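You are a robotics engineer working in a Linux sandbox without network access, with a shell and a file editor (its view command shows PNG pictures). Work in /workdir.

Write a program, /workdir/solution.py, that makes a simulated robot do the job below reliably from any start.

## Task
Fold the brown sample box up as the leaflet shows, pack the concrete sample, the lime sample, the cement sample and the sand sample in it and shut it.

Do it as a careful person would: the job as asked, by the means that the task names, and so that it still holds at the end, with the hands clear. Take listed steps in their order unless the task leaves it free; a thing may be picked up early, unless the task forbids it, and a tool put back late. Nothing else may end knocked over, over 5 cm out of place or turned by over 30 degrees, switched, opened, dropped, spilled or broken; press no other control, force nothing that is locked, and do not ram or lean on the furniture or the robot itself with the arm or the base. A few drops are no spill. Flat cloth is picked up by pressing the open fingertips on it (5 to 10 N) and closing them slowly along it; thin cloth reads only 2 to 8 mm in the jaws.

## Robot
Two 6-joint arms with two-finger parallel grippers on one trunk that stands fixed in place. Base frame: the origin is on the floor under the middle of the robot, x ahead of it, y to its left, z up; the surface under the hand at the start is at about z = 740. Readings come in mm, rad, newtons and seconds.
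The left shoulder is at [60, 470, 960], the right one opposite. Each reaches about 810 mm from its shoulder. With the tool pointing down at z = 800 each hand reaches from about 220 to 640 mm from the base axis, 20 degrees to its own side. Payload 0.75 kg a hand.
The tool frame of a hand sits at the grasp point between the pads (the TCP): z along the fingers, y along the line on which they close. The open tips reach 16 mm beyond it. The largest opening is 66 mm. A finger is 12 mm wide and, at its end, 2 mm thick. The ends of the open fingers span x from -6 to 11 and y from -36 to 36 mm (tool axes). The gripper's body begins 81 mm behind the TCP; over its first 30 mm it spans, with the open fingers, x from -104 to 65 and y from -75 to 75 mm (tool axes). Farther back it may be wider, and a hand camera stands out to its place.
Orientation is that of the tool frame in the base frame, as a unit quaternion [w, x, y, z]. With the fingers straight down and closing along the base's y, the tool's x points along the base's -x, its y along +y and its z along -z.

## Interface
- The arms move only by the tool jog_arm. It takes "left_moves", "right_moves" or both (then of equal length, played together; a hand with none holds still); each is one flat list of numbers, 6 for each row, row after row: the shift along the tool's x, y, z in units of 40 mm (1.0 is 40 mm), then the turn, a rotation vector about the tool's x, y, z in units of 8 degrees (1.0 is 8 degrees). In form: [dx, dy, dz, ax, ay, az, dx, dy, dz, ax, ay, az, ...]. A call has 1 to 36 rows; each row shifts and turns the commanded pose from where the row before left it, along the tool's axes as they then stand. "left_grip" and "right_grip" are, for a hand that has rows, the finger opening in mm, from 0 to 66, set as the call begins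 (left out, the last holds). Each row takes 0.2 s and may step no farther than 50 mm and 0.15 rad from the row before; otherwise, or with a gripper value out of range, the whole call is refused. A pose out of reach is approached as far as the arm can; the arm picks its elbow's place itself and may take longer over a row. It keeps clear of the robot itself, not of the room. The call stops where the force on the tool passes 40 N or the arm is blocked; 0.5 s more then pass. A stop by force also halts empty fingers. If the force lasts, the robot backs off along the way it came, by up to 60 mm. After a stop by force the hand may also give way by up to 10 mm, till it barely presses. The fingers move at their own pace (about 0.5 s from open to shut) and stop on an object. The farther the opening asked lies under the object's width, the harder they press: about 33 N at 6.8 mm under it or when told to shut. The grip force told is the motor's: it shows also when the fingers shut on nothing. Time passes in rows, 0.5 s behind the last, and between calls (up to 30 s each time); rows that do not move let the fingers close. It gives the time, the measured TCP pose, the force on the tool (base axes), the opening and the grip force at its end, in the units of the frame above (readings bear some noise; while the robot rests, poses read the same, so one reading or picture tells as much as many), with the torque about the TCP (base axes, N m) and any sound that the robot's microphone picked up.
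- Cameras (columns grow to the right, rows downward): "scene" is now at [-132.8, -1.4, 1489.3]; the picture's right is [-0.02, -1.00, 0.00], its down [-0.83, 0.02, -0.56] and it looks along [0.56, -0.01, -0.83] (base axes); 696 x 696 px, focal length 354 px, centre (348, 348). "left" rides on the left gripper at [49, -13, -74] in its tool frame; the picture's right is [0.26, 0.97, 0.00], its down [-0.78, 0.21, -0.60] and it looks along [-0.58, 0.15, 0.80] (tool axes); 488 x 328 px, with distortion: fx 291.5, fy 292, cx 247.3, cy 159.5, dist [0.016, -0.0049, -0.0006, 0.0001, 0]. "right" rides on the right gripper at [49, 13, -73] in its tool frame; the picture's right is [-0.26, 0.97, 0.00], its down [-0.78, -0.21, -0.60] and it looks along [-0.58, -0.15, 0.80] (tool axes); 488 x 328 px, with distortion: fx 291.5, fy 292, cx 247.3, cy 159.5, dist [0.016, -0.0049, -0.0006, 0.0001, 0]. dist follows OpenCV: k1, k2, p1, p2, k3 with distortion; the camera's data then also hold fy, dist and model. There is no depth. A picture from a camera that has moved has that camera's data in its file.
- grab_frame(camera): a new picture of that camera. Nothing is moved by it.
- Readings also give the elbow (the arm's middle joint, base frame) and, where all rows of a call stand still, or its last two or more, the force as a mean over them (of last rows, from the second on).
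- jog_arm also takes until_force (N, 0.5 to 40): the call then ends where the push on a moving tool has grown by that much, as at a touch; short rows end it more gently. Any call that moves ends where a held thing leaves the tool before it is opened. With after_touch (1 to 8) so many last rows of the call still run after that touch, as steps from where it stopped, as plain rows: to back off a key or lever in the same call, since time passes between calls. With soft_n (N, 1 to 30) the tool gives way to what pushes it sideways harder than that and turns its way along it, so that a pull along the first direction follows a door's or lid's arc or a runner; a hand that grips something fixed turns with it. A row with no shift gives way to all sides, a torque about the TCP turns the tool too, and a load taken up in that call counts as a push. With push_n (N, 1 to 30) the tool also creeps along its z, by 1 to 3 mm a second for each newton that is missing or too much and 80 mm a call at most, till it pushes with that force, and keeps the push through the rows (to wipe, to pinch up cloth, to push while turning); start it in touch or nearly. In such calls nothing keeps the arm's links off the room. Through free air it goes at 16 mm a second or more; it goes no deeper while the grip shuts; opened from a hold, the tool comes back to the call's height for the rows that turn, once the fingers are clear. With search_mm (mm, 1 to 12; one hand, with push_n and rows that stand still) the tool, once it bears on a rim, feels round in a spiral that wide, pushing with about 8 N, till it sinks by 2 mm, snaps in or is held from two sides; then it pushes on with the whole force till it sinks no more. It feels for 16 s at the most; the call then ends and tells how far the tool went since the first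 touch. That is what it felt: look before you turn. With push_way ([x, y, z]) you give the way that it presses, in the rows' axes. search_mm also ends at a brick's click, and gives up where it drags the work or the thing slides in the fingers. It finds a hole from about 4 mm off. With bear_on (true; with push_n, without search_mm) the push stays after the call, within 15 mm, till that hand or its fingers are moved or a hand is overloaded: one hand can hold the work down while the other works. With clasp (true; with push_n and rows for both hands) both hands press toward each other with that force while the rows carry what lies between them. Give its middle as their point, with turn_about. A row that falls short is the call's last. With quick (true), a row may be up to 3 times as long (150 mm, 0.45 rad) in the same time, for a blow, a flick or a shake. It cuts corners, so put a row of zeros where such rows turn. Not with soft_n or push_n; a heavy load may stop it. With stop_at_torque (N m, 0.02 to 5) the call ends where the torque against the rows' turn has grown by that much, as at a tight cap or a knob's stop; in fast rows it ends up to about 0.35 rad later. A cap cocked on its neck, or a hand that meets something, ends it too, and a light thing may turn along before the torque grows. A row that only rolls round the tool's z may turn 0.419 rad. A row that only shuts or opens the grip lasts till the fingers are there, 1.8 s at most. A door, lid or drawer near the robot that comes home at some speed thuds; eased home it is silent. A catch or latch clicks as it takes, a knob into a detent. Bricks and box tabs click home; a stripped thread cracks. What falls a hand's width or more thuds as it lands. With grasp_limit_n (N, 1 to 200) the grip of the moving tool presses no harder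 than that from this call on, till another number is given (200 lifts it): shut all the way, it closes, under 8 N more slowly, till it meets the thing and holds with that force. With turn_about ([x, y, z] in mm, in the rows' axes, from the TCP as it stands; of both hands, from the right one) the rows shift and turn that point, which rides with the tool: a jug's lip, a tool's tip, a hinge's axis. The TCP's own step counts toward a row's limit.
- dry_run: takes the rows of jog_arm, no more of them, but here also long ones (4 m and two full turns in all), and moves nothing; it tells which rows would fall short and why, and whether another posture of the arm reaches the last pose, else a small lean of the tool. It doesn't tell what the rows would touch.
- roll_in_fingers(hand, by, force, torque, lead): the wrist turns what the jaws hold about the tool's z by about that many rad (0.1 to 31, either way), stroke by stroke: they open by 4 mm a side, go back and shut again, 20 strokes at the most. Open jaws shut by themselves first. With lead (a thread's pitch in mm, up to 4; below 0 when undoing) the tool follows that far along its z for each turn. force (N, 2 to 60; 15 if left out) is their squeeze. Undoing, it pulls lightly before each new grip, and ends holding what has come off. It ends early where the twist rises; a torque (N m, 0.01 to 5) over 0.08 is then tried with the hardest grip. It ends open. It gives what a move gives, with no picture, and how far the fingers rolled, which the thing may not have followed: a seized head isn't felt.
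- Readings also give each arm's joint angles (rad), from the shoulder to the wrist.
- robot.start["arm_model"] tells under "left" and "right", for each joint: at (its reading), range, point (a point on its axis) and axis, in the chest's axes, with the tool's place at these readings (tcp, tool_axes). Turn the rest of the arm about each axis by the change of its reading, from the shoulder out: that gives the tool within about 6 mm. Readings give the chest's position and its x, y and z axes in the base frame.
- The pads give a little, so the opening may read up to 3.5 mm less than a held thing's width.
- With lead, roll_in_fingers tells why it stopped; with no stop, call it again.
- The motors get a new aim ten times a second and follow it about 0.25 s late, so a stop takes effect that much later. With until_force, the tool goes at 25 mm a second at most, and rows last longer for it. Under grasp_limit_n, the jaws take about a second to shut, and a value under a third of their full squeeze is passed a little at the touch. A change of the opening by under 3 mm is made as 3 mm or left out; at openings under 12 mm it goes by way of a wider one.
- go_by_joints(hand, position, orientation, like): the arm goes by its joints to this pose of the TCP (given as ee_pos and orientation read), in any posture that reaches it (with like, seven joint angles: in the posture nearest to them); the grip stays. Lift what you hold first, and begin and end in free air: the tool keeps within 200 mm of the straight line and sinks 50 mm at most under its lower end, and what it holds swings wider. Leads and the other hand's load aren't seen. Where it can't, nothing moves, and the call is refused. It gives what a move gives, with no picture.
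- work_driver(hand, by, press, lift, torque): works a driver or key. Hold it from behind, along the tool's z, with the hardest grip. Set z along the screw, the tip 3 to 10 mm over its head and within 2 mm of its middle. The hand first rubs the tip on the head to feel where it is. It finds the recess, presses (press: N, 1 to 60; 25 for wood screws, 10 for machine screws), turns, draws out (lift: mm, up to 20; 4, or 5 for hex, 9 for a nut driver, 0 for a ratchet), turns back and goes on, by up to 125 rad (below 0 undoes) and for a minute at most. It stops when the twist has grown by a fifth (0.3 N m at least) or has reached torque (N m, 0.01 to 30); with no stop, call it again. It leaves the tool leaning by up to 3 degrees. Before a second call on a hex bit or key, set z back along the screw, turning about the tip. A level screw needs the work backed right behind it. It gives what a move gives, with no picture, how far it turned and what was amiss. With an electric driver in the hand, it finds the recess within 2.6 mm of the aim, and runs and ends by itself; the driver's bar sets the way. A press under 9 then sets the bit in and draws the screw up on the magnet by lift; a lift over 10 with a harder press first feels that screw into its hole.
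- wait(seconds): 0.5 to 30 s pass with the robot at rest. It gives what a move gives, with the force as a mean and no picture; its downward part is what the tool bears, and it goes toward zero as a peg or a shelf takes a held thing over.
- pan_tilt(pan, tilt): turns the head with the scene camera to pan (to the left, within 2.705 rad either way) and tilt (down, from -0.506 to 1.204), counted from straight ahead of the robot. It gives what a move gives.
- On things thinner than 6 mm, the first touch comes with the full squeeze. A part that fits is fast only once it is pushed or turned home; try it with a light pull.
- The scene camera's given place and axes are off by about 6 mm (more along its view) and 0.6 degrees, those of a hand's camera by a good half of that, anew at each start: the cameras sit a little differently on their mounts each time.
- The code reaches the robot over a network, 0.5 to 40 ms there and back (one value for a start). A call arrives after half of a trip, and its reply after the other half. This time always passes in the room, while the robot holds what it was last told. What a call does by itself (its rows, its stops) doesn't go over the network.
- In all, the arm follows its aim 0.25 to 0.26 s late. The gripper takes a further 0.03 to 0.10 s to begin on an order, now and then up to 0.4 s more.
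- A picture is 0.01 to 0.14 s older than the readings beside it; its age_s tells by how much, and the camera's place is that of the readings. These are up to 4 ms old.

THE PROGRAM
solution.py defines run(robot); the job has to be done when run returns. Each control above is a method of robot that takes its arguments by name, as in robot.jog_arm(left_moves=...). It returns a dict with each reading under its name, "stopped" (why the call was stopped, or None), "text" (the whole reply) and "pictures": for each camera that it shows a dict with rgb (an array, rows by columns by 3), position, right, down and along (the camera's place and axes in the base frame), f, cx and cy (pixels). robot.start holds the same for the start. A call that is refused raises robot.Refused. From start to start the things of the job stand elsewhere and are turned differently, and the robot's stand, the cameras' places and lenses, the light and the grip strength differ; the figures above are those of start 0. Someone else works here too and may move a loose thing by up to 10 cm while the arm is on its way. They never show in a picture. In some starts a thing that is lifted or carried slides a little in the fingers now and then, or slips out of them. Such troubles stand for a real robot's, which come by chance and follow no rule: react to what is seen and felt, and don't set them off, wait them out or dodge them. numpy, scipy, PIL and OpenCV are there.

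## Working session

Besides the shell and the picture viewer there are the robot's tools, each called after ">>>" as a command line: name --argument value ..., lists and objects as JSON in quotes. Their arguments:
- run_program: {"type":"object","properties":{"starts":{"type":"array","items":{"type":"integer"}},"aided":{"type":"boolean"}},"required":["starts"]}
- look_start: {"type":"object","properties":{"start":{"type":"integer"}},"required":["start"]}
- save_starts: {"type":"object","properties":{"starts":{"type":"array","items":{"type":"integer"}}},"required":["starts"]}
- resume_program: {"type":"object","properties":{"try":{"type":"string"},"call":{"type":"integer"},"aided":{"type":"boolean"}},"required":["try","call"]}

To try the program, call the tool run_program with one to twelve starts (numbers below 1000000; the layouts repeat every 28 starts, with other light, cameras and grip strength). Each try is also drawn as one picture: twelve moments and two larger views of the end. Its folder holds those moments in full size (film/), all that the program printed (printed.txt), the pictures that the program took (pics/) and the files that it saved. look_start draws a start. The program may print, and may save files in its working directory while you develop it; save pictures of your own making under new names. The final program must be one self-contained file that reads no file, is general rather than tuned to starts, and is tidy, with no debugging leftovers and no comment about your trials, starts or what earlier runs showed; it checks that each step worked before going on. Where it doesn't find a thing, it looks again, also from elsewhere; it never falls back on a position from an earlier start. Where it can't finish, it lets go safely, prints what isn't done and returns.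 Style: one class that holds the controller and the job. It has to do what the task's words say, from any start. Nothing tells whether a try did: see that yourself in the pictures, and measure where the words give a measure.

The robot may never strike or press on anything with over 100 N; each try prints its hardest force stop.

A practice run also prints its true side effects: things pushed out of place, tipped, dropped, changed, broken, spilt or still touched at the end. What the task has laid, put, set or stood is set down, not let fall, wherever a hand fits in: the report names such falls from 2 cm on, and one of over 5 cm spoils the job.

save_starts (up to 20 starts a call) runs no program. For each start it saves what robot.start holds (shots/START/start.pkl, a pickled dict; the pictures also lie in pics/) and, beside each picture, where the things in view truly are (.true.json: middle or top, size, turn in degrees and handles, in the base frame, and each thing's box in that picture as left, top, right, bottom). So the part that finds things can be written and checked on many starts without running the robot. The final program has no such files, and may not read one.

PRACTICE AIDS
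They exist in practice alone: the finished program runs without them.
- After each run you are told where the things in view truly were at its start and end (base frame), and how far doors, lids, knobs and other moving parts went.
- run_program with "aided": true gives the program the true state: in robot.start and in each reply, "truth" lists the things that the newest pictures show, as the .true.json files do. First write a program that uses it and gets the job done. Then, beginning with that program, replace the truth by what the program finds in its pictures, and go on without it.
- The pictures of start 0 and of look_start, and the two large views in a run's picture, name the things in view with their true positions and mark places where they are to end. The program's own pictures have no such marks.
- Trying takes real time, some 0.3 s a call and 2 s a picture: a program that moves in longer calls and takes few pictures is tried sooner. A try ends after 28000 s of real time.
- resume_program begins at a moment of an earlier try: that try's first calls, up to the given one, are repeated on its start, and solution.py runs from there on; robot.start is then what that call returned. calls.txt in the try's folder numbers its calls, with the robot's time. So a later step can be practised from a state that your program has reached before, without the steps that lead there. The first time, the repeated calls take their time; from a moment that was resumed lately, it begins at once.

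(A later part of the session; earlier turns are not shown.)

```bash
cd /workdir && wc -l src/*.py && cat src/a_head.py src/b_ctrl.py
```

```text
  239 src/a_head.py
  276 src/b_ctrl.py
  149 src/c_sight.py
  160 src/d_find.py
  233 src/e_tools.py
  158 src/f_carry.py
  379 src/g_fold.py
  156 src/h_shut.py
   89 src/x_run.py
 1839 total
"""Fold the brown sample box as its leaflet shows, pack the four samples in it and shut it.

Lengths are in mm and forces in N; angles of the job are in degrees, those of the joints in rad.
The box frame has its origin on the table under the middle of the box's floor: v points to the
lid, u along the front wall and z up.
"""
import re
from contextlib import suppress
from functools import partial

import cv2
import numpy as np
from scipy import ndimage
from scipy.optimize import least_squares
from scipy.spatial.transform import Rotation

U, V, UP = np.eye(3)
ZERO = np.zeros(3)
TABLE = 740.0

# The arms: geometry, and how the soft joints answer to a load.
HANDS = ('left', 'right')
SIDE = {'left': 1, 'right': -1}
SHOULDER = {'left': np.array([60., 470., 960.]), 'right': np.array([60., -470., 960.])}
UPPER_ARM, FOREARM, WRIST_TO_TCP = np.array([59.55, 0., 300.]), 300.0, 199.8
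JOINT_LOW = np.array([-3.054, -1.815, 0.035, -3.054, -1.833, -3.054])
JOINT_HIGH = np.array([3.054, 1.222, 3.107, 3.054, 2.199, 3.054])
JOINT_STIFFNESS = np.array([43, 265, 227, 10.4, 37, 10.4])
JOINT_LAG = np.array([1.5, 11.5, 8, 4, 5, 4]) * 1e-3
JOINT_SAG = np.array([0, -2, 0, 0, -1.5, 0]) * 1e-3
REACH = 585.0
PLATFORM_EDGE, PLATFORM_TOP = 175.0, 833.0
TIP = np.array([2.5, 0., 16.])
OPEN = 66.0

# How far the readings may be off: six joint zeros, the arm's foot, a camera's place and turn.
ARM_SPREAD = np.array([.015, .008, .008, .045, .025, .045, 4, 4, 2])
CAMERA_SPREAD = {'left': np.array([2.5, 2.5, 3, .007, .007, .007]),
                 'right': np.array([2.5, 2.5, 3, .007, .007, .007]),
                 'scene': np.array([6, 6, 10, .011, .011, .011])}

CARD = 2.9


def blank_panels():
    """The blank's panels: name -> (parent, point on the hinge, way out from it, convex outlines)."""
    def band(near, far, half_near, half_far):
        return [(-half_near, near), (half_near, near), (half_far, far), (-half_far, far)]

    tabs = [[(s * 35, -162.7), (s * 70, -162.7), (s * 69, -165), (s * 36, -165)] for s in (1, -1)]
    panels = {
        'floor': (None, (0, 0), (0, 1), [band(-71.6, 71.7, 92, 92)]),
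        'front wall': ('floor', (0, -71.6), (0, -1), [band(-71.6, -114.5, 92.5, 92.5)]),
        'wall top': ('front wall', (0, -114.5), (0, -1), [band(-114.5, -121.2, 89.5, 89.5)]),
        'inner wall': ('wall top', (0, -121.2), (0, -1), [band(-121.2, -162.7, 89.5, 87), *tabs]),
        'back wall': ('floor', (0, 71.7), (0, 1), [band(71.7, 114.8, 92.3, 92.3)]),
        'lid': ('back wall', (0, 114.8), (0, 1), [band(114.8, 247.8, 87.5, 87.5)]),
        'flap': ('lid', (0, 247.8), (0, 1), [band(247.8, 282, 82.5, 71.7)])}
    for s in (1, -1):
        for name, parent, hinge, way, outline in (
                ('side', 'floor', (91.5, 0), (1, 0),
                 [(91.5, -68.2), (135.5, -68.2), (135.5, 68.2), (91.5, 68.2)]),
                ('back ear', ('side', s), (0, 68.2), (0, 1),
                 [(95.3, 68.2), (134, 68.2), (134, 100), (124, 117.3), (95.3, 117.3)]),
                ('front ear', ('side', s), (0, -68.2), (0, -1),
                 [(95.3, -68.2), (134.5, -68.2), (134.5, -104), (123, -124), (95.3, -124)]),
                ('wing', 'lid', (87, 0), (1, 0),
                 [(87, 239), (123.5, 227.3), (123.5, 157.7), (113, 139), (98, 124), (87, 120.7)])):
            mirror = np.array([s, 1])
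            panels[name, s] = (parent, hinge * mirror, way * mirror, [outline * mirror])
    return panels


def slab_faces(outline):
    """Outward normals and offsets of the faces of a piece of card with this convex outline."""
    corners = np.array(outline, float)
    edges = np.roll(corners, -1, 0) - corners
    normals = np.c_[edges[:, 1], -edges[:, 0]] / np.hypot(*edges.T)[:, None]
    normals *= np.sign(((corners - corners.mean(0)) * normals).sum(1))[:, None]
    return (np.vstack([np.c_[normals, np.zeros(len(corners))], UP, -UP]),
            np.r_[(corners * normals).sum(1), CARD, 0])


def rim_points(outlines):
    """Points along the upper and lower edges of a panel, and the way of the edge at each."""
    rows = []
    for outline in outlines:
        corners = np.array(outline, float)
        for a, b in zip(corners, np.roll(corners, -1, 0)):
            length = np.linalg.norm(b - a)
            for t in np.linspace(3, length - 3, int(length // 5)) if length > 9 else []:
                rows += [[*(a + (b - a) * t / length), z, *(b - a) / length, 0] for z in (0, CARD)]
    return np.array(rows)


PANELS = blank_panels()
FRONT = ['front wall', 'wall top', 'inner wall']
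FRONT_WIDTHS = (43, 6.7, 41.4)
BACK = ['back wall', 'lid']
SLABS = [(i, *slab_faces(o)) for i, panel in enumerate(PANELS.values()) for o in panel[3]]
RIM = np.vstack([rim_points(panel[3]) for panel in PANELS.values()])
RIM_PANEL = np.concatenate([[i] * len(rim_points(p[3])) for i, p in enumerate(PANELS.values())])


def unit(vector):
    return np.asarray(vector, float) / np.linalg.norm(vector)


def spin(vector):
    """The rotation matrix of a rotation vector."""
    return cv2.Rodrigues(np.array(vector, float))[0]


def turn(axis, degrees):
    return spin(unit(axis) * np.radians(degrees))


def turn_between(start, end):
    """The rotation vector, in the start's axes, that leads from one orientation to another."""
    return Rotation.from_matrix(start.T @ end).as_rotvec()


def cos_sin(degrees):
    return np.array([np.cos(np.radians(degrees)), np.sin(np.radians(degrees))])


def wrap(degrees):
    return (degrees + 180) % 360 - 180


def leaning(towards, lean, outwards=None, tilt=0):
    """Tool axes that point down with the camera on the side of `towards`; the hand's top leans
    that way by `lean` and then towards `outwards`, along which the fingers close, by `tilt`."""
    axes = turn(np.cross(UP, towards), lean) @ np.column_stack([towards, np.cross(towards, UP), -UP])
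    return turn(np.cross(UP, outwards), tilt) @ axes if tilt else axes


def arm_links(hand, q):
    """The TCP's place and axes at these joint angles, and each joint's point and axis."""
    shoulder = SHOULDER[hand]
    waist = spin(UP * q[0])
    elbow = shoulder + waist @ spin(V * q[1]) @ UPPER_ARM
    forearm = waist @ spin(V * (q[1] + q[2]))
    wrist = elbow + forearm[:, 2] * FOREARM
    rolled = forearm @ spin(UP * q[3])
    axes = rolled @ spin(V * q[4]) @ spin(UP * q[5])
    points = np.array([shoulder, shoulder, elbow, wrist, wrist, wrist])
    joint_axes = np.array([UP, waist[:, 1], waist[:, 1], forearm[:, 2], rolled[:, 1], axes[:, 2]])
    return wrist + axes[:, 2] * WRIST_TO_TCP, axes, points, joint_axes


def arm_joints(hand, tcp, axes):
    """The joint angles for a pose of the TCP, or None if it is out of reach."""
    wrist = tcp - WRIST_TO_TCP * axes[:, 2] - SHOULDER[hand]
    upper, crank = np.linalg.norm(UPPER_ARM), np.arctan2(UPPER_ARM[0], UPPER_ARM[2])
    cosine = (wrist @ wrist - upper ** 2 - FOREARM ** 2) / (2 * upper * FOREARM)
    if abs(cosine) > 1:
        return None
    bend = np.arccos(cosine)
    waist = np.arctan2(wrist[1], wrist[0])
    pitch = (np.arctan2(np.hypot(*wrist[:2]), wrist[2]) - crank
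             - np.arctan2(FOREARM * np.sin(bend), upper + FOREARM * cosine))
    m = (spin(UP * waist) @ spin(V * (pitch + bend + crank))).T @ axes
    return np.array([waist, pitch, bend + crank, np.arctan2(m[1, 2], m[0, 2]),
                     np.arccos(np.clip(m[2, 2], -1, 1)), np.arctan2(m[2, 1], -m[2, 0])])


def panel_frames(pose, folds):
    """For a box at pose (x, y, yaw) with these fold angles: each panel's turn and shift, which
    lead from the flat blank's coordinates to the base frame."""
    frames = {None: (turn(UP, pose[2]), np.array([pose[0], pose[1], TABLE]))}
    for name, (parent, hinge, way, _) in PANELS.items():
        axes, origin = frames[parent]
        if folds.get(name):
            fold, point = turn([way[1], -way[0], 0], folds[name]), np.array([*hinge, CARD / 2])
            axes, origin = axes @ fold, origin + axes @ (point - fold @ point)
        frames[name] = axes, origin
    return tuple(np.array([frames[name][k] for name in PANELS]) for k in (0, 1))


def on_panels(frames, panels, points):
    """Where points of the flat blank, each on its panel, lie in the base frame."""
    return np.einsum('nij,nj->ni', frames[0][panels], points) + frames[1][panels]


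def project(view, points):
    """The pixels at which a view shows these points; far outside for those behind it."""
    seen = (points - view['eye']) @ view['axes']
    return seen[..., :2] / np.maximum(seen[..., 2:], 1) * view['focal'] + view['centre']


def rays(view, pixels):
    flat = (pixels - view['centre']) / view['focal']
    return np.concatenate([flat, np.ones_like(flat[..., :1])], -1) @ view['axes'].T


def on_level(view, pixels, height):
    """The points at this height over the table that a view shows at these pixels."""
    ways = rays(view, np.asarray(pixels, float))
    return view['eye'] + ways * (TABLE + height - view['eye'][2]) / np.minimum(ways[..., 2:], -1e-6)


def shows_card(view, frames, pixels):
    """Whether the box, folded as the frames say, covers each of these pixels."""
    ways, covered = rays(view, pixels), np.zeros(len(pixels), bool)
    for panel, normals, offsets in SLABS:
        normals = normals @ frames[0][panel].T
        room = offsets - normals @ (view['eye'] - frames[1][panel])
        rate = normals @ ways.T + 1e-12
        depth = room[:, None] / rate
        covered |= np.where(rate < 0, depth, 0).max(0) < np.where(rate > 0, depth, np.inf).min(0)
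    return covered


def sample(image, pixels):
    """An image's values at these pixels; NaN outside of it."""
    grid = np.clip(pixels, -9, 9999).astype(np.float32).reshape(-1, pixels.shape[-2], 2)
    values = cv2.remap(image, grid, None, cv2.INTER_LINEAR, borderMode=cv2.BORDER_CONSTANT,
                       borderValue=(np.nan,) * 3)
    return values.reshape(pixels.shape[:-1] + image.shape[2:])


def table_grid(xs, ys, height=0):
    x, y = np.meshgrid(xs, ys, indexing='ij')
    return np.stack([x, y, np.full(x.shape, TABLE + height)], -1)


LEAFLET_SLOPE = 0.5

JAR_RADIUS, JAR_HEIGHT, JAR_LID = 23.5, 32.0, 13.0
BLOCK = np.array([70., 40., 28.])
CARRY_HEIGHT = 62
CONCRETE = 'concrete sample'
# The jars are told apart by their lids: how much of each lid's colour a pixel has.
LID_COLOURS = {
    'lime sample': lambda red, green, blue: np.log(red / green) / .65 - .25,
    'cement sample': lambda red, green, blue: np.log(green / np.maximum(red, blue)) / .35,
    'sand sample': lambda red, green, blue: np.log(np.minimum(green, red) / blue) / .5 - .45}
SAMPLES = (CONCRETE, *LID_COLOURS)


def corner_cloud(low, high):
    """Points over the surface of a block."""
    ticks = [np.linspace(a, b, int(np.ceil((b - a) / 12)) + 1) for a, b in zip(low, high)]
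    grid = np.stack(np.meshgrid(*ticks, indexing='ij'), -1).reshape(-1, 3)
    return grid[((grid == low) | (grid == high)).any(1)]


# The gripper's rail, wrist, camera and spare mount, in tool axes.
HAND_BODY = {hand: np.vstack([corner_cloud(*block) for block in (
    ((-22, -75, -111), (28, 75, -81)), ((-25, -32, -200), (25, 32, -111)),
    ((28, -13 * s - 18, -111), (66, -13 * s + 18, -68)), ((-108, -23, -140), (-25, 23, -92)))])
    for hand, s in SIDE.items()}
# The room that a carried sample takes up around the aimed point.
LOAD = corner_cloud((-36, -36, -19), (36, 36, 13))


def finger_cloud(width):
    """Points on the tapering fingers at this opening, in tool axes."""
    back = np.arange(0, 98, 8.)
    swell = np.minimum(back, 73) * .34
    return np.vstack([np.c_[2.5 + x * (5.5 + swell), y * (width / 2 + (2 + swell) * outer), 16 - back]
                      for x in (-1, 0, 1) for y in (-1, 1) for outer in (0, 1)])


class BoxPacker:
    """The controller of the two arms, the sight, and the job."""

    def __init__(self, robot):
        self.robot = robot
        self.reading = robot.start
        self.clicks = 0
        self.in_step = True
        self.arm_error = {hand: np.zeros(9) for hand in HANDS}
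        self.camera_error = {camera: np.zeros(6) for camera in CAMERA_SPREAD}
        self.table_colour = {}
        self.mount = {}
        self.commanded, self.aimed, self.joints, self.lag, self.trim = {}, {}, {}, {}, {}
        for hand in HANDS:
            tcp, axes = self.read_pose(hand)
            picture = robot.start['pictures'][hand]
            self.mount[hand] = (axes.T @ (picture['position'] - tcp), axes.T @ self.axes_of(picture))
            self.take_command(hand, tcp, axes)
        self.box = np.zeros(3)
        self.folds = {}
        self.folding = []
        self.front_hand, self.lid_hand = HANDS
        self.holding_down = self.in_hand = None
        self.samples, self.to_pack = {}, SAMPLES
        self.leaflet = None
        self.table_edge = 0.0

    # ---------------------------------------------------------------- the arms

    def read_pose(self, hand):
        w, x, y, z = self.reading[hand + '_orientation']
        return np.array(self.reading[hand + '_ee_pos'], float), Rotation.from_quat([x, y, z, w]).as_matrix()

    def read_joints(self, hand):
        angles, s = self.reading[hand + '_joint angles'], -SIDE[hand]
        return np.array([s * angles[0], angles[1], angles[3], s * angles[4], angles[5], s * angles[6]])

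    def true_pose(self, hand, q=None, error=None):
        """Where the TCP truly is at these readings of the joints."""
        error = self.arm_error[hand] if error is None else error
        tcp, axes = arm_links(hand, (self.read_joints(hand) if q is None else q) + error[:6])[:2]
        return tcp + error[6:], axes

    def take_command(self, hand, tcp, axes):
        """Note the pose that the robot now holds as its command for this hand."""
        self.commanded[hand] = tcp, axes
        self.joints[hand] = self.read_joints(hand)
        self.aimed[hand] = (*self.true_pose(hand), ZERO, ZERO)
        self.lag[hand], self.trim[hand] = np.zeros(6), np.zeros(6)

    def joints_for(self, hand, aim):
        """The readings at which the hand meets an aim: (point, tool axes, that point in the tool
        frame, force to exert there). None if the arm cannot get there."""
        point, axes, offset, _ = aim
        q = arm_joints(hand, point - axes @ offset - self.arm_error[hand][6:], axes)
        if q is None:
            return None
        q = q - self.arm_error[hand][:6]
        return q if (q > JOINT_LOW).all() and (q < JOINT_HIGH).all() else None

    def stretch(self, hand, aim):
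        """How far the wrist is from the shoulder at an aim."""
        point, axes, offset, _ = aim
        wrist = point - axes @ (offset + UP * WRIST_TO_TCP)
        return np.linalg.norm(wrist - self.arm_error[hand][6:] - SHOULDER[hand])

    def command_for(self, hand, aim):
        """The pose to command so that the soft joints come to rest at the aim, with its force."""
        q = self.joints_for(hand, aim)
        if q is None:
            raise RuntimeError(f'the {hand} hand cannot reach {aim[0].round()}')
        q = q + self.trim[hand]
        self.lag[hand] = np.clip(self.lag[hand] + 4 * (q - self.joints[hand]), -JOINT_LAG, JOINT_LAG)
        self.joints[hand] = q
        tcp, axes, points, joint_axes = arm_links(hand, q)
        torque = np.cross(joint_axes, tcp + axes @ aim[2] - points) @ aim[3] / 1000
        q = q + torque / JOINT_STIFFNESS + self.lag[hand] + JOINT_SAG
        return arm_links(hand, np.clip(q, JOINT_LOW + .005, JOINT_HIGH - .005))[:2]

    def note(self, reply):
        self.reading = {**self.reading, **reply}
        self.clicks += sum(line.count('click') for line in reply['text'].split('\n') if 'heard' in line)

    def move(self, paths, grip=None, step=30, rows=1, force_step=3, **options):
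        """Lead each hand through its aims, all in step, by at most `step` mm a row."""
        paths = {hand: path if isinstance(path, list) else [path] for hand, path in paths.items()}
        goals = []
        for leg in range(max(map(len, paths.values()))):
            count, legs = rows, {}
            for hand, path in paths.items():
                point, axes, offset, force = aim = path[min(leg, len(path) - 1)]
                point0, axes0, offset0, force0 = self.aimed[hand]
                point0, twist = point0 + axes0 @ (offset - offset0), turn_between(axes0, axes)
                legs[hand] = point0, point - point0, axes0, twist, offset, force0, force - force0
                self.aimed[hand] = aim
                count = max(count, np.linalg.norm(point - point0) / step, np.linalg.norm(twist) / .14,
                            np.linalg.norm(force - force0) / force_step)
            for t in np.linspace(0, 1, int(np.ceil(count - 1e-6)) + 1)[1:]:
                goals.append({
                    hand: self.command_for(hand, (point + shift * t, axes @ spin(twist * t), offset, force + rise * t))
                    for hand, (point, shift, axes, twist, offset, force, rise) in legs.items()})
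        options.update({hand + '_grip': float(width) for hand, width in (grip or {}).items()})
        self.jog(goals, options)

    def rows_to(self, goals):
        """The rows of one call that lead through the first of these goals (a pose for each hand),
        and the number of the row at which each is reached."""
        rows, ends = {hand: [] for hand in goals[0]}, [0]
        for goal in goals:
            legs = {hand: (tcp - self.commanded[hand][0], turn_between(self.commanded[hand][1], axes))
                    for hand, (tcp, axes) in goal.items()}
            count = 1 + int(max(max(np.linalg.norm(shift) / 49, np.linalg.norm(twist) / .148)
                                for shift, twist in legs.values()))
            if ends[-1] + count > 36:
                break
            for hand, (shift, twist) in legs.items():
                for i in range(count):
                    axes = self.commanded[hand][1] @ spin(twist * i / count)
                    rows[hand] += (np.r_[axes.T @ shift / 40, np.degrees(twist) / 8] / count).tolist()
            ends.append(ends[-1] + count)
            self.commanded.update(goal)
        return {hand + '_moves': moves for hand, moves in rows.items()}, ends[1:]

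    def jog(self, goals, options):
        """Command these goals, one a row. Card that springs from the fingers is no reason to give up."""
        repeats = 3
        while goals:
            moves, ends = self.rows_to(goals)
            self.note(self.robot.jog_arm(**moves, **options))
            if stop := self.reading['stopped']:
                self.in_step, repeats = False, repeats - 1
                if self.in_hand or 'left the tool' not in stop or not repeats:
                    for hand in HANDS:
                        self.take_command(hand, *self.read_pose(hand))
                    raise RuntimeError(stop)
                goals = [{**self.commanded, **goal} for goal in goals]
                self.commanded = {hand: self.read_pose(hand) for hand in HANDS}
                ends = [end for end in ends if end < int(re.search(r'\d+', stop).group())]
            goals = goals[len(ends):]

    def make_up(self, hand):
        """From now on, add to the hand's commands most of what its readings differ from the aim."""
        miss = self.joints_for(hand, self.aimed[hand]) - self.read_joints(hand)
        self.trim[hand] = self.trim[hand] + .8 * miss * (abs(miss) > .0012)

    def settle(self, *hands):
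        """In free air: bring the hands exactly to their aims."""
        for _ in range(2):
            for hand in hands:
                self.make_up(hand)
            self.move({hand: self.aimed[hand] for hand in hands})

    def lead(self, hand, aims, step=6):
        """Lead a hand through aims against a springy load, making up for its miss at each."""
        for aim in aims:
            self.make_up(hand)
            self.move({hand: aim}, step=step)

    def wait(self, seconds):
        self.note(self.robot.wait(seconds=seconds))

    @staticmethod
    def above(aim, height=110):
        """An aim lifted to this height if it is lower, and without its force."""
        point, axes, offset, _ = aim
        return np.array([*point[:2], max(point[2], TABLE + height)]), axes, offset, ZERO

    @staticmethod
    def backed(aim, distance, aside=0):
        """An aim drawn back along the fingers, and shifted towards the camera's side."""
        return aim[0] + aim[1] @ [aside, 0, -distance], *aim[1:]

    def way_between(self, hand, start, end):
        """Aims along which the joints turn evenly from one aim to another, with no dip between."""
        ends = [self.joints_for(hand, aim) for aim in (start, end)]
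        if ends[0] is None or ends[1] is None:
            raise RuntimeError(f'the {hand} hand cannot reach {end[0].round()}')
        way, low, change = [], (start[0] + start[1] @ (end[2] - start[2]))[2], abs(ends[1] - ends[0])
        count = max(change.max() / .12, np.linalg.norm(turn_between(start[1], end[1])) / .11, change[:3].max() / .07)
        for t in np.linspace(0, 1, int(count) + 2)[1:]:
            tcp, axes = self.true_pose(hand, ends[0] + (ends[1] - ends[0]) * t)
            way.append(self.above((tcp + axes @ end[2], axes, end[2], ZERO), low + (end[0][2] - low) * t - TABLE))
        return way

    def route(self, hand, aims, height):
        """The way from where the hand is to over these aims, at this height or as the box demands."""
        way = [self.above(self.aimed[hand], height)]
        for aim in aims:
            way += self.way_between(hand, way[-1], self.above(aim, height))
        return list(map(self.above, way, ndimage.maximum_filter1d([self.clear_height(hand, aim) for aim in way], 3)))

    def travel(self, aims, grip=None, height=110):
        """Lift the hands and take them over their aims."""
        self.trim.update({hand: np.zeros(6) for hand in aims})
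        self.move({hand: self.route(hand, [aim], height) for hand, aim in aims.items()}, grip, step=45)

    def clear_height(self, hand, aim):
        """The height to which an aim has to be lifted for the hand and its load to be over the box."""
        cloud = np.vstack([self.hand_cloud(hand, aim), aim[0] + LOAD * (self.in_hand == hand)])
        top = on_panels(panel_frames(self.box, self.folds), RIM_PANEL, RIM[:, :3])[:, 2].max()
        margin = 24 if top > TABLE + 100 else 12
        rises = np.arange(0, top + margin - cloud[:, 2].min(), 6)[::-1]
        return aim[0][2] - TABLE + next((rise + 8 for rise in rises if self.card_gap(cloud + rise * UP) < margin), 0)

    def park(self, *hands):
        """Take the hands to their own sides, out of the scene camera's way."""
        rests = {hand: (np.array([310., SIDE[hand] * 500, 975.]), leaning(-U, 0), TIP, ZERO) for hand in hands}
        rests = {hand: aim for hand, aim in rests.items() if np.linalg.norm(aim[0] - self.aimed[hand][0]) > 40}
        if rests:
            self.travel(rests)
        if len(hands) == 2 and not self.in_step:
            self.get_in_step()

    def get_in_step(self):
        """A stop leaves the robot's command unknown by some millimetres: set it outright."""
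        for hand in HANDS:
            tcp, axes = self.read_pose(hand)
            self.note(self.robot.go_by_joints(
                hand=hand, position=tcp.tolist(), like=self.reading[hand + '_joint angles'],
                orientation=np.roll(Rotation.from_matrix(axes).as_quat(), 1).tolist()))
            self.commanded[hand] = tcp, axes
        self.in_step = True

    @staticmethod
    def hand_cloud(hand, aim, width=OPEN):
        """Points over the hand's body and its fingers at an aim."""
        point, axes, offset, _ = aim
        return point + (np.vstack([HAND_BODY[hand], finger_cloud(width)]) - offset) @ axes.T

    def clearance(self, hand, aim, width=OPEN):
        """The room that the hand has at an aim from the table, the platform and the leaflet."""
        cloud = self.hand_cloud(hand, aim, width)
        platform = np.hypot(np.maximum(cloud[:, 0] - PLATFORM_EDGE, 0),
                            np.maximum(cloud[:, 2] - PLATFORM_TOP, 0))
        table = cloud[:len(HAND_BODY[hand]), 2].min() - TABLE + 15
        return min(table, platform.min(), self.leaflet_gap(cloud).min())

    def card_gap(self, points):
        """How far these points keep from the box's card."""
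        turns, shifts = panel_frames(self.box, self.folds)
        return min(((points - shifts[i]) @ (turns[i] @ normals.T) - offsets).max(1).min() for i, normals, offsets in SLABS)

    def leaflet_gap(self, points):
        """How far points are in front of the leaflet or beside it."""
        middle, along, half = self.leaflet
        away = points - middle
        ahead = away @ np.cross(UP, along) + LEAFLET_SLOPE * away[:, 2]
        beside = np.maximum(abs(away @ along) - half, 0)
        return np.hypot(np.maximum(ahead, 0), beside)
```

```bash
cd /workdir && cat src/g_fold.py
```

```text
    # ---------------------------------------------------------------- folding

    @staticmethod
    def hinge_of(name):
        """The middle of a flat panel's hinge, and the way out from it."""
        _, (u, v), way, _ = PANELS[name]
        return np.array([u, 183 if name[0] == 'wing' else v, 0.]), np.array([*way, 0.])

    def inspect_panel(self, hand, name, upright=False):
        """A picture along a panel's hinge: a flat one to show how far it has risen, or, of an upright
        panel, one from a little inside, so that its edge stands against the table."""
        hinge, outwards = self.hinge_of(name)
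        way = self.own_side(hand) - .4 * outwards * U * upright
        u, v, _ = hinge + self.own_side(hand) * (25 if upright else 55)
        return self.inspect(hand, u, v, way, 56 if upright else 40)

    def panel_finger(self, hand, name):
        """Gives the maker of aims for an open finger outside a panel: so far out from the panel's
        hinge and so high, pulling inwards and lifting with these forces."""
        hinge, outwards = self.hinge_of(name)
        towards = np.cross(UP, outwards)
        towards *= np.sign(towards @ self.box_axes().T @ (SHOULDER[hand] - self.at(*hinge)))

        def finger(lean, tilt, out, z, pull=0., lift=0., more_tilt=0.):
            axes = leaning(towards, lean, outwards, tilt + more_tilt)
            offset = (2.5 + min(5.5, .55 * lean), OPEN / 2 * np.sign(axes[:, 1] @ outwards), 16)
            return self.aim(hinge + outwards * out + UP * z, axes, offset, UP * lift - outwards * pull)

        for tilt in (12, 9, 6, 3):
            lean = self.least_lean(hand, lambda lean: [finger(lean, tilt, out, 0) for out in (54, -30)])
            if self.joints_for(hand, finger(lean, tilt, 62, 0)) is not None:
                break
        return partial(finger, lean, tilt)

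    @staticmethod
    def crease_load(angle, lever):
        """The force that it takes to bend a crease to this angle."""
        return (1.2 * angle + 18) / lever

    def swing_edge(self, hand, name, width, last, push):
        """Press a finger against a panel's edge, and take that along by friction up to an angle."""
        finger, outwards = self.panel_finger(hand, name), self.hinge_of(name)[1]
        rest = np.clip(self.folds.get(name, 0), 0, last)
        overlap = min(width * cos_sin(rest)[1], 13)
        push *= np.interp(overlap, (2, 6, 11), (1, .5, .25))

        def on_edge(angle, load):
            c, s = cos_sin(angle)
            return finger(c * width - overlap / 5, s * width - overlap - 1, c * push + s * load, c * load - s * push)

        out, z = width * cos_sin(rest)[0] + 6, width * cos_sin(rest)[1] - overlap - 1
        self.come_down(hand, finger(out + (44 if name == 'front wall' else 0), z + 13), OPEN)
        down = -2 if overlap < 5 else 0
        self.move({hand: [finger(out, z), finger(out, z, 0, 2 * down)]}, step=6)
        self.move({hand: on_edge(rest, down), **self.braced(outwards * max(push - 3.5, 2))}, step=2, force_step=2)
        self.move({hand: [on_edge(angle, 1.25 * self.crease_load(angle, width))
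                          for angle in [*np.arange(rest + 5, last - 2, 5), last]]}, step=3.5)
        return finger

    def raise_panel(self, hand, name, width, angles, dwell, push=6.5, most=np.inf):
        """Lift a panel by its edge until it stays high enough for a finger to get under it. Then bend it
        over through these angles, but no farther once it pushes back with `most`, and keep it there for
        `dwell` seconds, so that it springs back to the angle wanted."""
        radius = width - 13

        def under(angle, share=1):
            (c, s), load = cos_sin(angle), share * self.crease_load(angle, radius)
            return finger(radius * c + 2 * s, radius * s - 2 * c + 1.5, load * s, load * c,
                          np.interp(angle, (60, 140), (0, 12)))

        for more in (0, 1, 2, 3, 4):
            if self.folds.get(name, 0) >= 14:
                break
            finger = self.swing_edge(hand, name, width, 50 if self.folds.get(name, 0) > 5 else 45, push + more)
            away = (width + 40, 20) if name == 'front wall' else (width + 8, width + 4)
            self.move({hand: finger(*away), **self.braced(ZERO)}, step=6)
            self.folds[name] = 15
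            self.measure([self.inspect_panel(hand, name), self.look('scene')], name)
        if self.folds[name] < 10:
            raise RuntimeError('the finger slips off the edge of the card')
        finger = self.swing_edge(hand, name, width, 65, push)
        for top in angles:
            self.lead(hand, [under(top)])
            if top > 130 and -unit(under(top)[3]) @ self.reading[hand + '_contact_force'] > most:
                break
        if top > 160:
            self.move({hand: finger(-radius, 5, 2, -12, 12)}, step=4)
        for part in range(0, dwell, 30):
            self.wait(min(dwell - part, 30))
        self.trim[hand] = np.zeros(6)
        self.move({hand: [under(angle, 0) for angle in np.arange(top - 15, 59, -15)]
                   + [finger(width * .7 + 8, radius), finger(width * .7 + 8, 90)], **self.braced(ZERO)}, step=12)

    def check_fold(self, hand, name, least):
        self.locate_box(scene := self.clear_view())
        self.measure([scene, self.inspect_panel(hand, name, True)], name)
        if self.folds[name] < least:
            raise RuntimeError('the card has sprung back too far')

    def fold_side(self, far):
        """Raise the near (-1) or the far (1) side."""
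        s = -far * self.near_side()
        name, = self.folding = [('side', s)]
        self.bring_box(far * 135.5)
        self.hold_down(self.lid_hand, -50 * s, 10, 38)
        self.raise_panel(self.front_hand, name, 44, (75, 90, 105, 118, 128, 134, 137, 140, 143, 146), 60, most=9)
        self.folds[name] = 83
        self.check_fold(self.front_hand, name, 78)

    def fold_ear(self, hand, name):
        """Swing an ear of a side in with the open fingers, then pinch it against the side to crease it."""
        along, outwards, gap = self.own_side(hand), U * name[1], 22 if hand == self.front_hand else 15

        def finger(out, ahead, width, tilt=0, z=12, lean=None):
            axes = leaning(along, leaned if lean is None else lean, outwards, tilt)
            return self.aim(outwards * (91.5 + out) + along * (68.2 + ahead) + UP * z, axes,
                            (2.5, width / 2 * np.sign(axes[:, 1] @ outwards), 16))

        def swung(angle, radius, width, tilt=0):
            c, s = cos_sin(angle)
            return finger(2 * c - radius * s, radius * c + 7 * s, width, tilt)

        leaned = self.least_lean(hand, lambda lean: [finger(22, 44, OPEN, 8, lean=lean), finger(-25, -30, -OPEN, lean=lean),
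                                                     finger(4, -30, 15, lean=lean)], 22)
        if self.folds[name] < 32:
            back = max(-self.folds[name], 0)
            self.come_down(hand, finger(24 + .7 * back, 44 - .3 * back, OPEN, 8), OPEN)
            self.move({hand: [swung(angle, 43, OPEN, 8) for angle in range(-20 * int(back / 20), 81, 20)]}, step=8)
            self.move({hand: [finger(-42, 64, 46, 4), finger(-2, 64, -46), finger(-2, 36, -46)]}, {hand: 46}, step=20)
        else:
            self.come_down(hand, finger(4, 36, -46), 46)
        self.move({hand: [swung(angle, 38, -OPEN) for angle in (25, 45, 65, 80, 100, 120, 135)]}, {hand: OPEN}, step=8)
        self.move({hand: finger(3 - gap, -27, -gap)}, {hand: gap}, step=12)
        self.wait(3)
        self.move({hand: finger(-30, -24, -56)}, {hand: 56}, step=12)
        self.move({hand: [finger(-38, 12, -56), finger(-38, 20, -56, z=90)]}, step=20)
        self.folds[name] = 85

    def fold_ears(self, hand):
        """Fold the two ears on this hand's end of the box."""
        self.folding = []
        self.bring_box()
        if hand == self.front_hand:
            self.hold_down(self.lid_hand, 0, 100, 38, 12)
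        else:
            self.hold_down(self.front_hand, 0, -50, 40, 12)
        for s in (1, -1):
            name, tries = ('front ear' if hand == self.front_hand else 'back ear', s), 3
            while self.see_ear(hand, name) < 60:
                if not tries:
                    raise RuntimeError('an ear has sprung back')
                self.fold_ear(hand, name)
                tries -= 1

    def see_ear(self, hand, name):
        """Find an ear's angle. It stands in front of other card, so it is told by its dark cut edge."""
        way = self.own_side(hand) - .45 * name[1] * U
        view = self.inspect(hand, 72 * name[1], 92 * way[1], way)
        self.track([view], [('side', name[1])])
        dark = cv2.morphologyEx(view['rgb'][..., 1], cv2.MORPH_BLACKHAT, np.ones((7, 7)))
        dark = cv2.GaussianBlur(np.minimum(dark, .2), (0, 0), 1.5)
        top = (RIM_PANEL == list(PANELS).index(name)) & (abs(RIM[:, 0]) > 124)

        def darkness(angle):
            points = on_panels(panel_frames(self.box, {**self.folds, name: angle}), RIM_PANEL[top], RIM[top, :3])
            return np.nan_to_num(sample(dark, project(view, points))).mean()

        angles = np.arange(-44, 121, 4)
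        wrong = self.disagreement([view], [(self.box, {**self.folds, name: angle}) for angle in angles])
        self.folds[name] = angles[np.argmax([darkness(angle) for angle in angles] - wrong / 1e4)]
        return self.folds[name]

    def front_edge(self):
        """The place (v, z) of the inner wall's edge."""
        angles = np.cumsum([self.folds.get(name, 0) for name in FRONT])
        out, z = cos_sin(angles) @ FRONT_WIDTHS
        return -71.6 - out, z

    def crease_wall_top(self, push):
        """Lift the flat front panels by their edge while pushing them towards the box, so that they
        buckle at the wall top's crease, and bend that over."""
        hand, edge = self.front_hand, -162.7

        def finger(v, z, *forces, tilt=15):
            return self.finger(hand, v, z, OPEN, tilt, *forces)

        self.come_down(hand, finger(edge - 5, 12), OPEN)
        self.move({hand: [finger(edge - 5, -1), finger(edge - 5, -1, 0, -4)]}, step=6)
        self.move({hand: finger(edge, -1, push, -1), **self.braced(-V * push / 2)}, step=2, force_step=2)
        path = []
        for bend in range(2, 15, 2):
            (out, z), (c, s) = cos_sin(bend * np.array([1, 1.85, 2.6])) @ FRONT_WIDTHS, cos_sin(1.8 * bend)
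            path.append(finger(-70 - out, z - 1, push * c + .7 * s, .7 * c - push * s, tilt=max(15 - 2 * bend, -6)))
        self.move({hand: path}, step=2, force_step=9)
        self.move({hand: [finger(-142, 35, 4, tilt=0), finger(-130, 40, 2.5, tilt=8)], **self.braced(-V)}, step=3)
        self.lead(hand, [finger(v, z, 2.5) for v, z in ((-125, 42), (-117, 43), (-111, 43), (-110, 43), (-109, 43))], 3)
        self.trim[hand] = np.zeros(6)
        self.move({hand: [finger(-120, 40), finger(-155, 32), finger(-155, 80)], **self.braced(ZERO)}, step=12)

    def straddle(self, pairs, *forces):
        """Lead the front hand's outer and inner fingertip through these pairs of places (v, z)."""
        hand = self.front_hand
        for outer, inner in pairs:
            across = np.subtract(inner, outer)
            aim = self.finger(hand, *np.add(inner, outer) / 2, 0, np.degrees(np.arctan2(*across[::-1])), *forces)
            self.make_up(hand)
            self.move({hand: aim}, {hand: np.hypot(*across)}, step=4, rows=2)
        self.trim[hand] = np.zeros(6)

    def kink_wall_top(self):
        """Where the front panels have come up with too little of a bend: press the front wall down
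        with the inner finger while the outer one keeps the inner wall up."""
        v, z = self.front_edge()
        self.folds['front wall'] = slope = np.degrees(np.arctan2(z, -71.6 - v))
        self.swing_edge(self.front_hand, 'front wall', np.hypot(z, v + 71.6), max(slope + 8, 55), 6)
        self.straddle((((-123, 40), (-70, 51)), ((-123, 22), (-86, 29)), ((-122, 14), (-93, 19)), ((-121, 9), (-98, 12)),
                       ((-119, 5), (-102, 5)), ((-117, 6), (-105, 4)), ((-115, 7), (-106, 4))), 0, -1)
        self.wait(3)
        self.straddle((((-135, 12), (-100, 12)), ((-155, 40), (-100, 40)), ((-155, 85), (-100, 85))))
        self.folds.update({'front wall': 8, 'wall top': 45})

    def roll_front(self):
        """Roll the inner wall over the ears with the inner finger while the outer one keeps the front
        wall upright, then pinch the double wall."""
        hand, finger = self.front_hand, partial(self.finger, self.front_hand)
        self.come_down(hand, finger(min(self.front_edge()[0] - 14, -112), 65, -54, 50), 54)
        self.move({hand: [finger(v, z, -54, 50, push) for v, z, push in
                          ((-95, 65, 0), (-80, 66, 1), (-62, 66, 1.5), (-50, 66, 2.5))]}, step=5)
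        self.straddle((((-74, 26), (-42, 65)), ((-74, 26), (-42, 65)), ((-73, 22), (-38, 54)), ((-73, 18), (-37, 45)),
                       ((-73, 15), (-37, 36)), ((-73, 12), (-39, 27)), ((-73, 9), (-41, 16)), ((-73, 7), (-44, 7))), 2, -1)
        for width in (25, 21, 17, 13, 9):
            self.move({hand: finger(width / 2 - 73, 11 - width / 6, 0, 0)}, {hand: width}, step=4, rows=2)
        self.pinch_front()

    def pinch_front(self):
        """Pinch the double wall and rock the hand, which draws the inner wall's tabs down into their slots."""
        hand, pinch = self.front_hand, partial(self.finger, self.front_hand, -68.5, 11, 0)
        for _ in range(5):
            self.move({hand: pinch(8)}, {hand: 15 if self.reading[hand + '_width'] < 11 else 0}, rows=3)
            self.move({hand: [pinch(8), pinch(-2)]}, {hand: 0}, rows=4)
            if self.clicks >= 2:
                break
        for limit in (15, 8, 4):
            self.move({hand: pinch(0)}, {hand: 0}, rows=4, grasp_limit_n=limit)
        self.move({hand: pinch(0)}, {hand: 24}, rows=3, grasp_limit_n=200)
        self.move({hand: self.above(pinch(0), 80)}, step=15)

    def choose_shape(self, views, names, shapes):
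        """Find the angles of the named folds, starting from those shapes that agree best with the views.
        Returns how well the views confirm them."""
        options, fits = [(self.box, self.folds | dict(zip(names, angles))) for angles in shapes], []
        for i in self.disagreement(views, options).argsort()[:3]:
            self.box, self.folds = options[i]
            share = self.track(views, names)
            fits.append((share, self.box, self.folds))
        merit = [fit[0] for fit in fits] / (self.disagreement(views, [fit[1:] for fit in fits]) + 1)
        share, self.box, self.folds = fits[merit.argmax()]
        return share

    def see_front(self):
        """Find how far the front wall has got. It stays upright only once the inner wall is rolled in."""
        views = [self.inspect(self.front_hand, 0, -100), self.look('scene')]
        if 'inner wall' not in self.folds:
            self.choose_shape(views, FRONT[:2], ((0, 0), (0, 25), (0, 48), (25, 0), (25, 48), (44, 0), (44, 48)))
            return
        self.choose_shape(views, FRONT, ((44, 48, 0), (50, 48, 28), (50, 52, 60), (90, 90, 90)))
        if self.folds['front wall'] > 72:
            self.folds.update(dict.fromkeys(FRONT, 90))
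            self.track(views)

    def click_front(self):
        """Press the top of the double wall, then over each of its tabs, until both have clicked into the floor."""
        hand = self.front_hand

        def press(u, z, force=0):
            return self.aim((u, -65, z), leaning(-V, -4), TIP, -UP * force)

        self.locate_box(self.clear_view())
        for u in (0, 40, -40):
            self.come_down(hand, press(u, 58), 40)
            self.move({hand: press(u, 47)}, step=5)
            for force in (5, 10, 15, 20):
                self.move({hand: press(u, 46, force)}, rows=2)
            self.move({hand: [press(u, 47), press(u, 90)]})
            if self.clicks >= 2:
                return

    def fold_front(self):
        """Raise the front wall, roll its top and the inner wall over the ears, and click the tabs home."""
        self.folding = FRONT
        self.bring_box()
        self.hold_down(self.lid_hand, 0, 55, 44)
        for push in (6.5, 5, 8):
            if self.folds.get('wall top', 0) < 33 and 'inner wall' not in self.folds:
                self.crease_wall_top(push) if self.front_edge()[1] < 8 else self.kink_wall_top()
                self.see_front()
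        if self.folds['wall top'] < 28 and 'inner wall' not in self.folds:
            raise RuntimeError('the finger slips off the edge of the card')
        if self.folds['front wall'] < 35:
            self.raise_panel(self.front_hand, 'front wall', 45, (78, 78), 1)
            self.see_front()
            if self.folds['front wall'] < 25:
                raise RuntimeError('the front wall has not come up')
        if self.folds.setdefault('inner wall', 0) != 90:
            self.roll_front()
            self.folds.update(dict.fromkeys(FRONT, 90))
        elif self.clicks < 2:
            self.come_down(self.front_hand, self.finger(self.front_hand, -66, 11, 0, 0), 34)
            self.pinch_front()
        self.click_front()
        self.see_front()
        if self.folds['inner wall'] != 90 or self.clicks < 2:
            raise RuntimeError('the tabs of the inner wall are not home')

    def fold_wing(self, far):
        """Raise the lid's near (-1) or far (1) wing."""
        s = -far * self.near_side()
        name, = self.folding = [('wing', s)]
        self.bring_box(far * 123.5)
        self.hold_down(self.front_hand, -35 * s, 166, 44)
        self.raise_panel(self.lid_hand, name, 36.5, (*range(75, 151, 15), 168, 168), 2, 8.5)
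        self.folds[name] = 90
        self.check_fold(self.lid_hand, name, 88)

    def hold_floor(self):
        self.bear_down(self.front_hand, self.finger(self.front_hand, -10, CARD, 0, 20, 0, -15))

    def see_flap(self):
        """Find the flap's angle, and those of the creases that it hangs on."""
        views = [self.inspect(self.lid_hand, 0, 230), self.look('scene')]
        self.choose_shape(views, BACK + ['flap'], np.array([*np.ndindex(4, 3, 5)]) * (8, 8, 20))

    def lift_lid(self, push):
        """Lift the whole lid by the flap's edge, so that it stays a little off the table."""
        def on_edge(angle, push, lift):
            c, s = cos_sin(angle)
            return self.finger(hand, 71.7 + c * (210.3 - angle / 12), s * 210 - 1, OPEN, 15, c * push + s * lift, c * lift - s * push)

        hand = self.lid_hand
        self.come_down(hand, self.finger(hand, 288, 12, OPEN, 15), OPEN)
        self.move({hand: [self.finger(hand, 288, -1, OPEN, 15, 0, lift) for lift in (0, -3)]}, step=6)
        self.move({hand: on_edge(0, push, -2), **self.braced(V * push / 2)}, step=2, force_step=2)
        self.move({hand: [on_edge(angle, push, 1) for angle in (1.5, 3, 5, 8, 12, 16, 20, 25, 30, 35)]}, step=7)
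        self.move({hand: [on_edge(24, push, 0), on_edge(14, push / 2, 0), self.finger(hand, 295, 50, OPEN, 15)],
                   **self.braced(ZERO)}, step=12)

    def bend_flap(self):
        """Pinch the flap by its faces, and turn it over about its crease."""
        hand, (v, z) = self.lid_hand, self.lid_end()
        slope = self.folds['back wall'] + self.folds['lid']
        first = min(90 - slope - self.folds['flap'], 52)

        def pinch(tilt, v=v, z=max(z, 22)):
            return self.backed(self.finger(hand, v, z, 0, tilt), 9)

        self.come_down(hand, self.backed(pinch(first), 50), OPEN)
        self.move({hand: pinch(first)}, step=10)
        self.move({hand: pinch(first)}, {hand: 0}, rows=5)
        self.move({hand: [pinch(tilt, 246, 14) for tilt in np.linspace(first - 10, -20, 6)]}, step=8)
        self.lead(hand, [pinch(-25, 246, 14)] * 2)
        self.wait(10)
        self.trim[hand] = np.zeros(6)
        self.move({hand: pinch(32 - slope)}, step=8)
        self.move({hand: [self.aimed[hand], self.backed(self.aimed[hand], 55)]}, {hand: 30}, step=12, rows=2)

    def fold_flap(self):
        """The flap is too stiff to be lifted by its edge alone: lift the lid, and take it from there."""
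        self.folding = BACK + ['flap']
        self.bring_box()
        self.hold_floor()
        for push in (4, 5, 6, 7):
            if self.lid_end()[1] < 12 and self.folds.get('flap', 0) < 15:
                self.lift_lid(push)
                self.see_flap()
        if self.folds['flap'] < 45:
            self.bend_flap()
            self.see_flap()
        if self.folds['flap'] < 45:
            raise RuntimeError('the flap has not come up')
```

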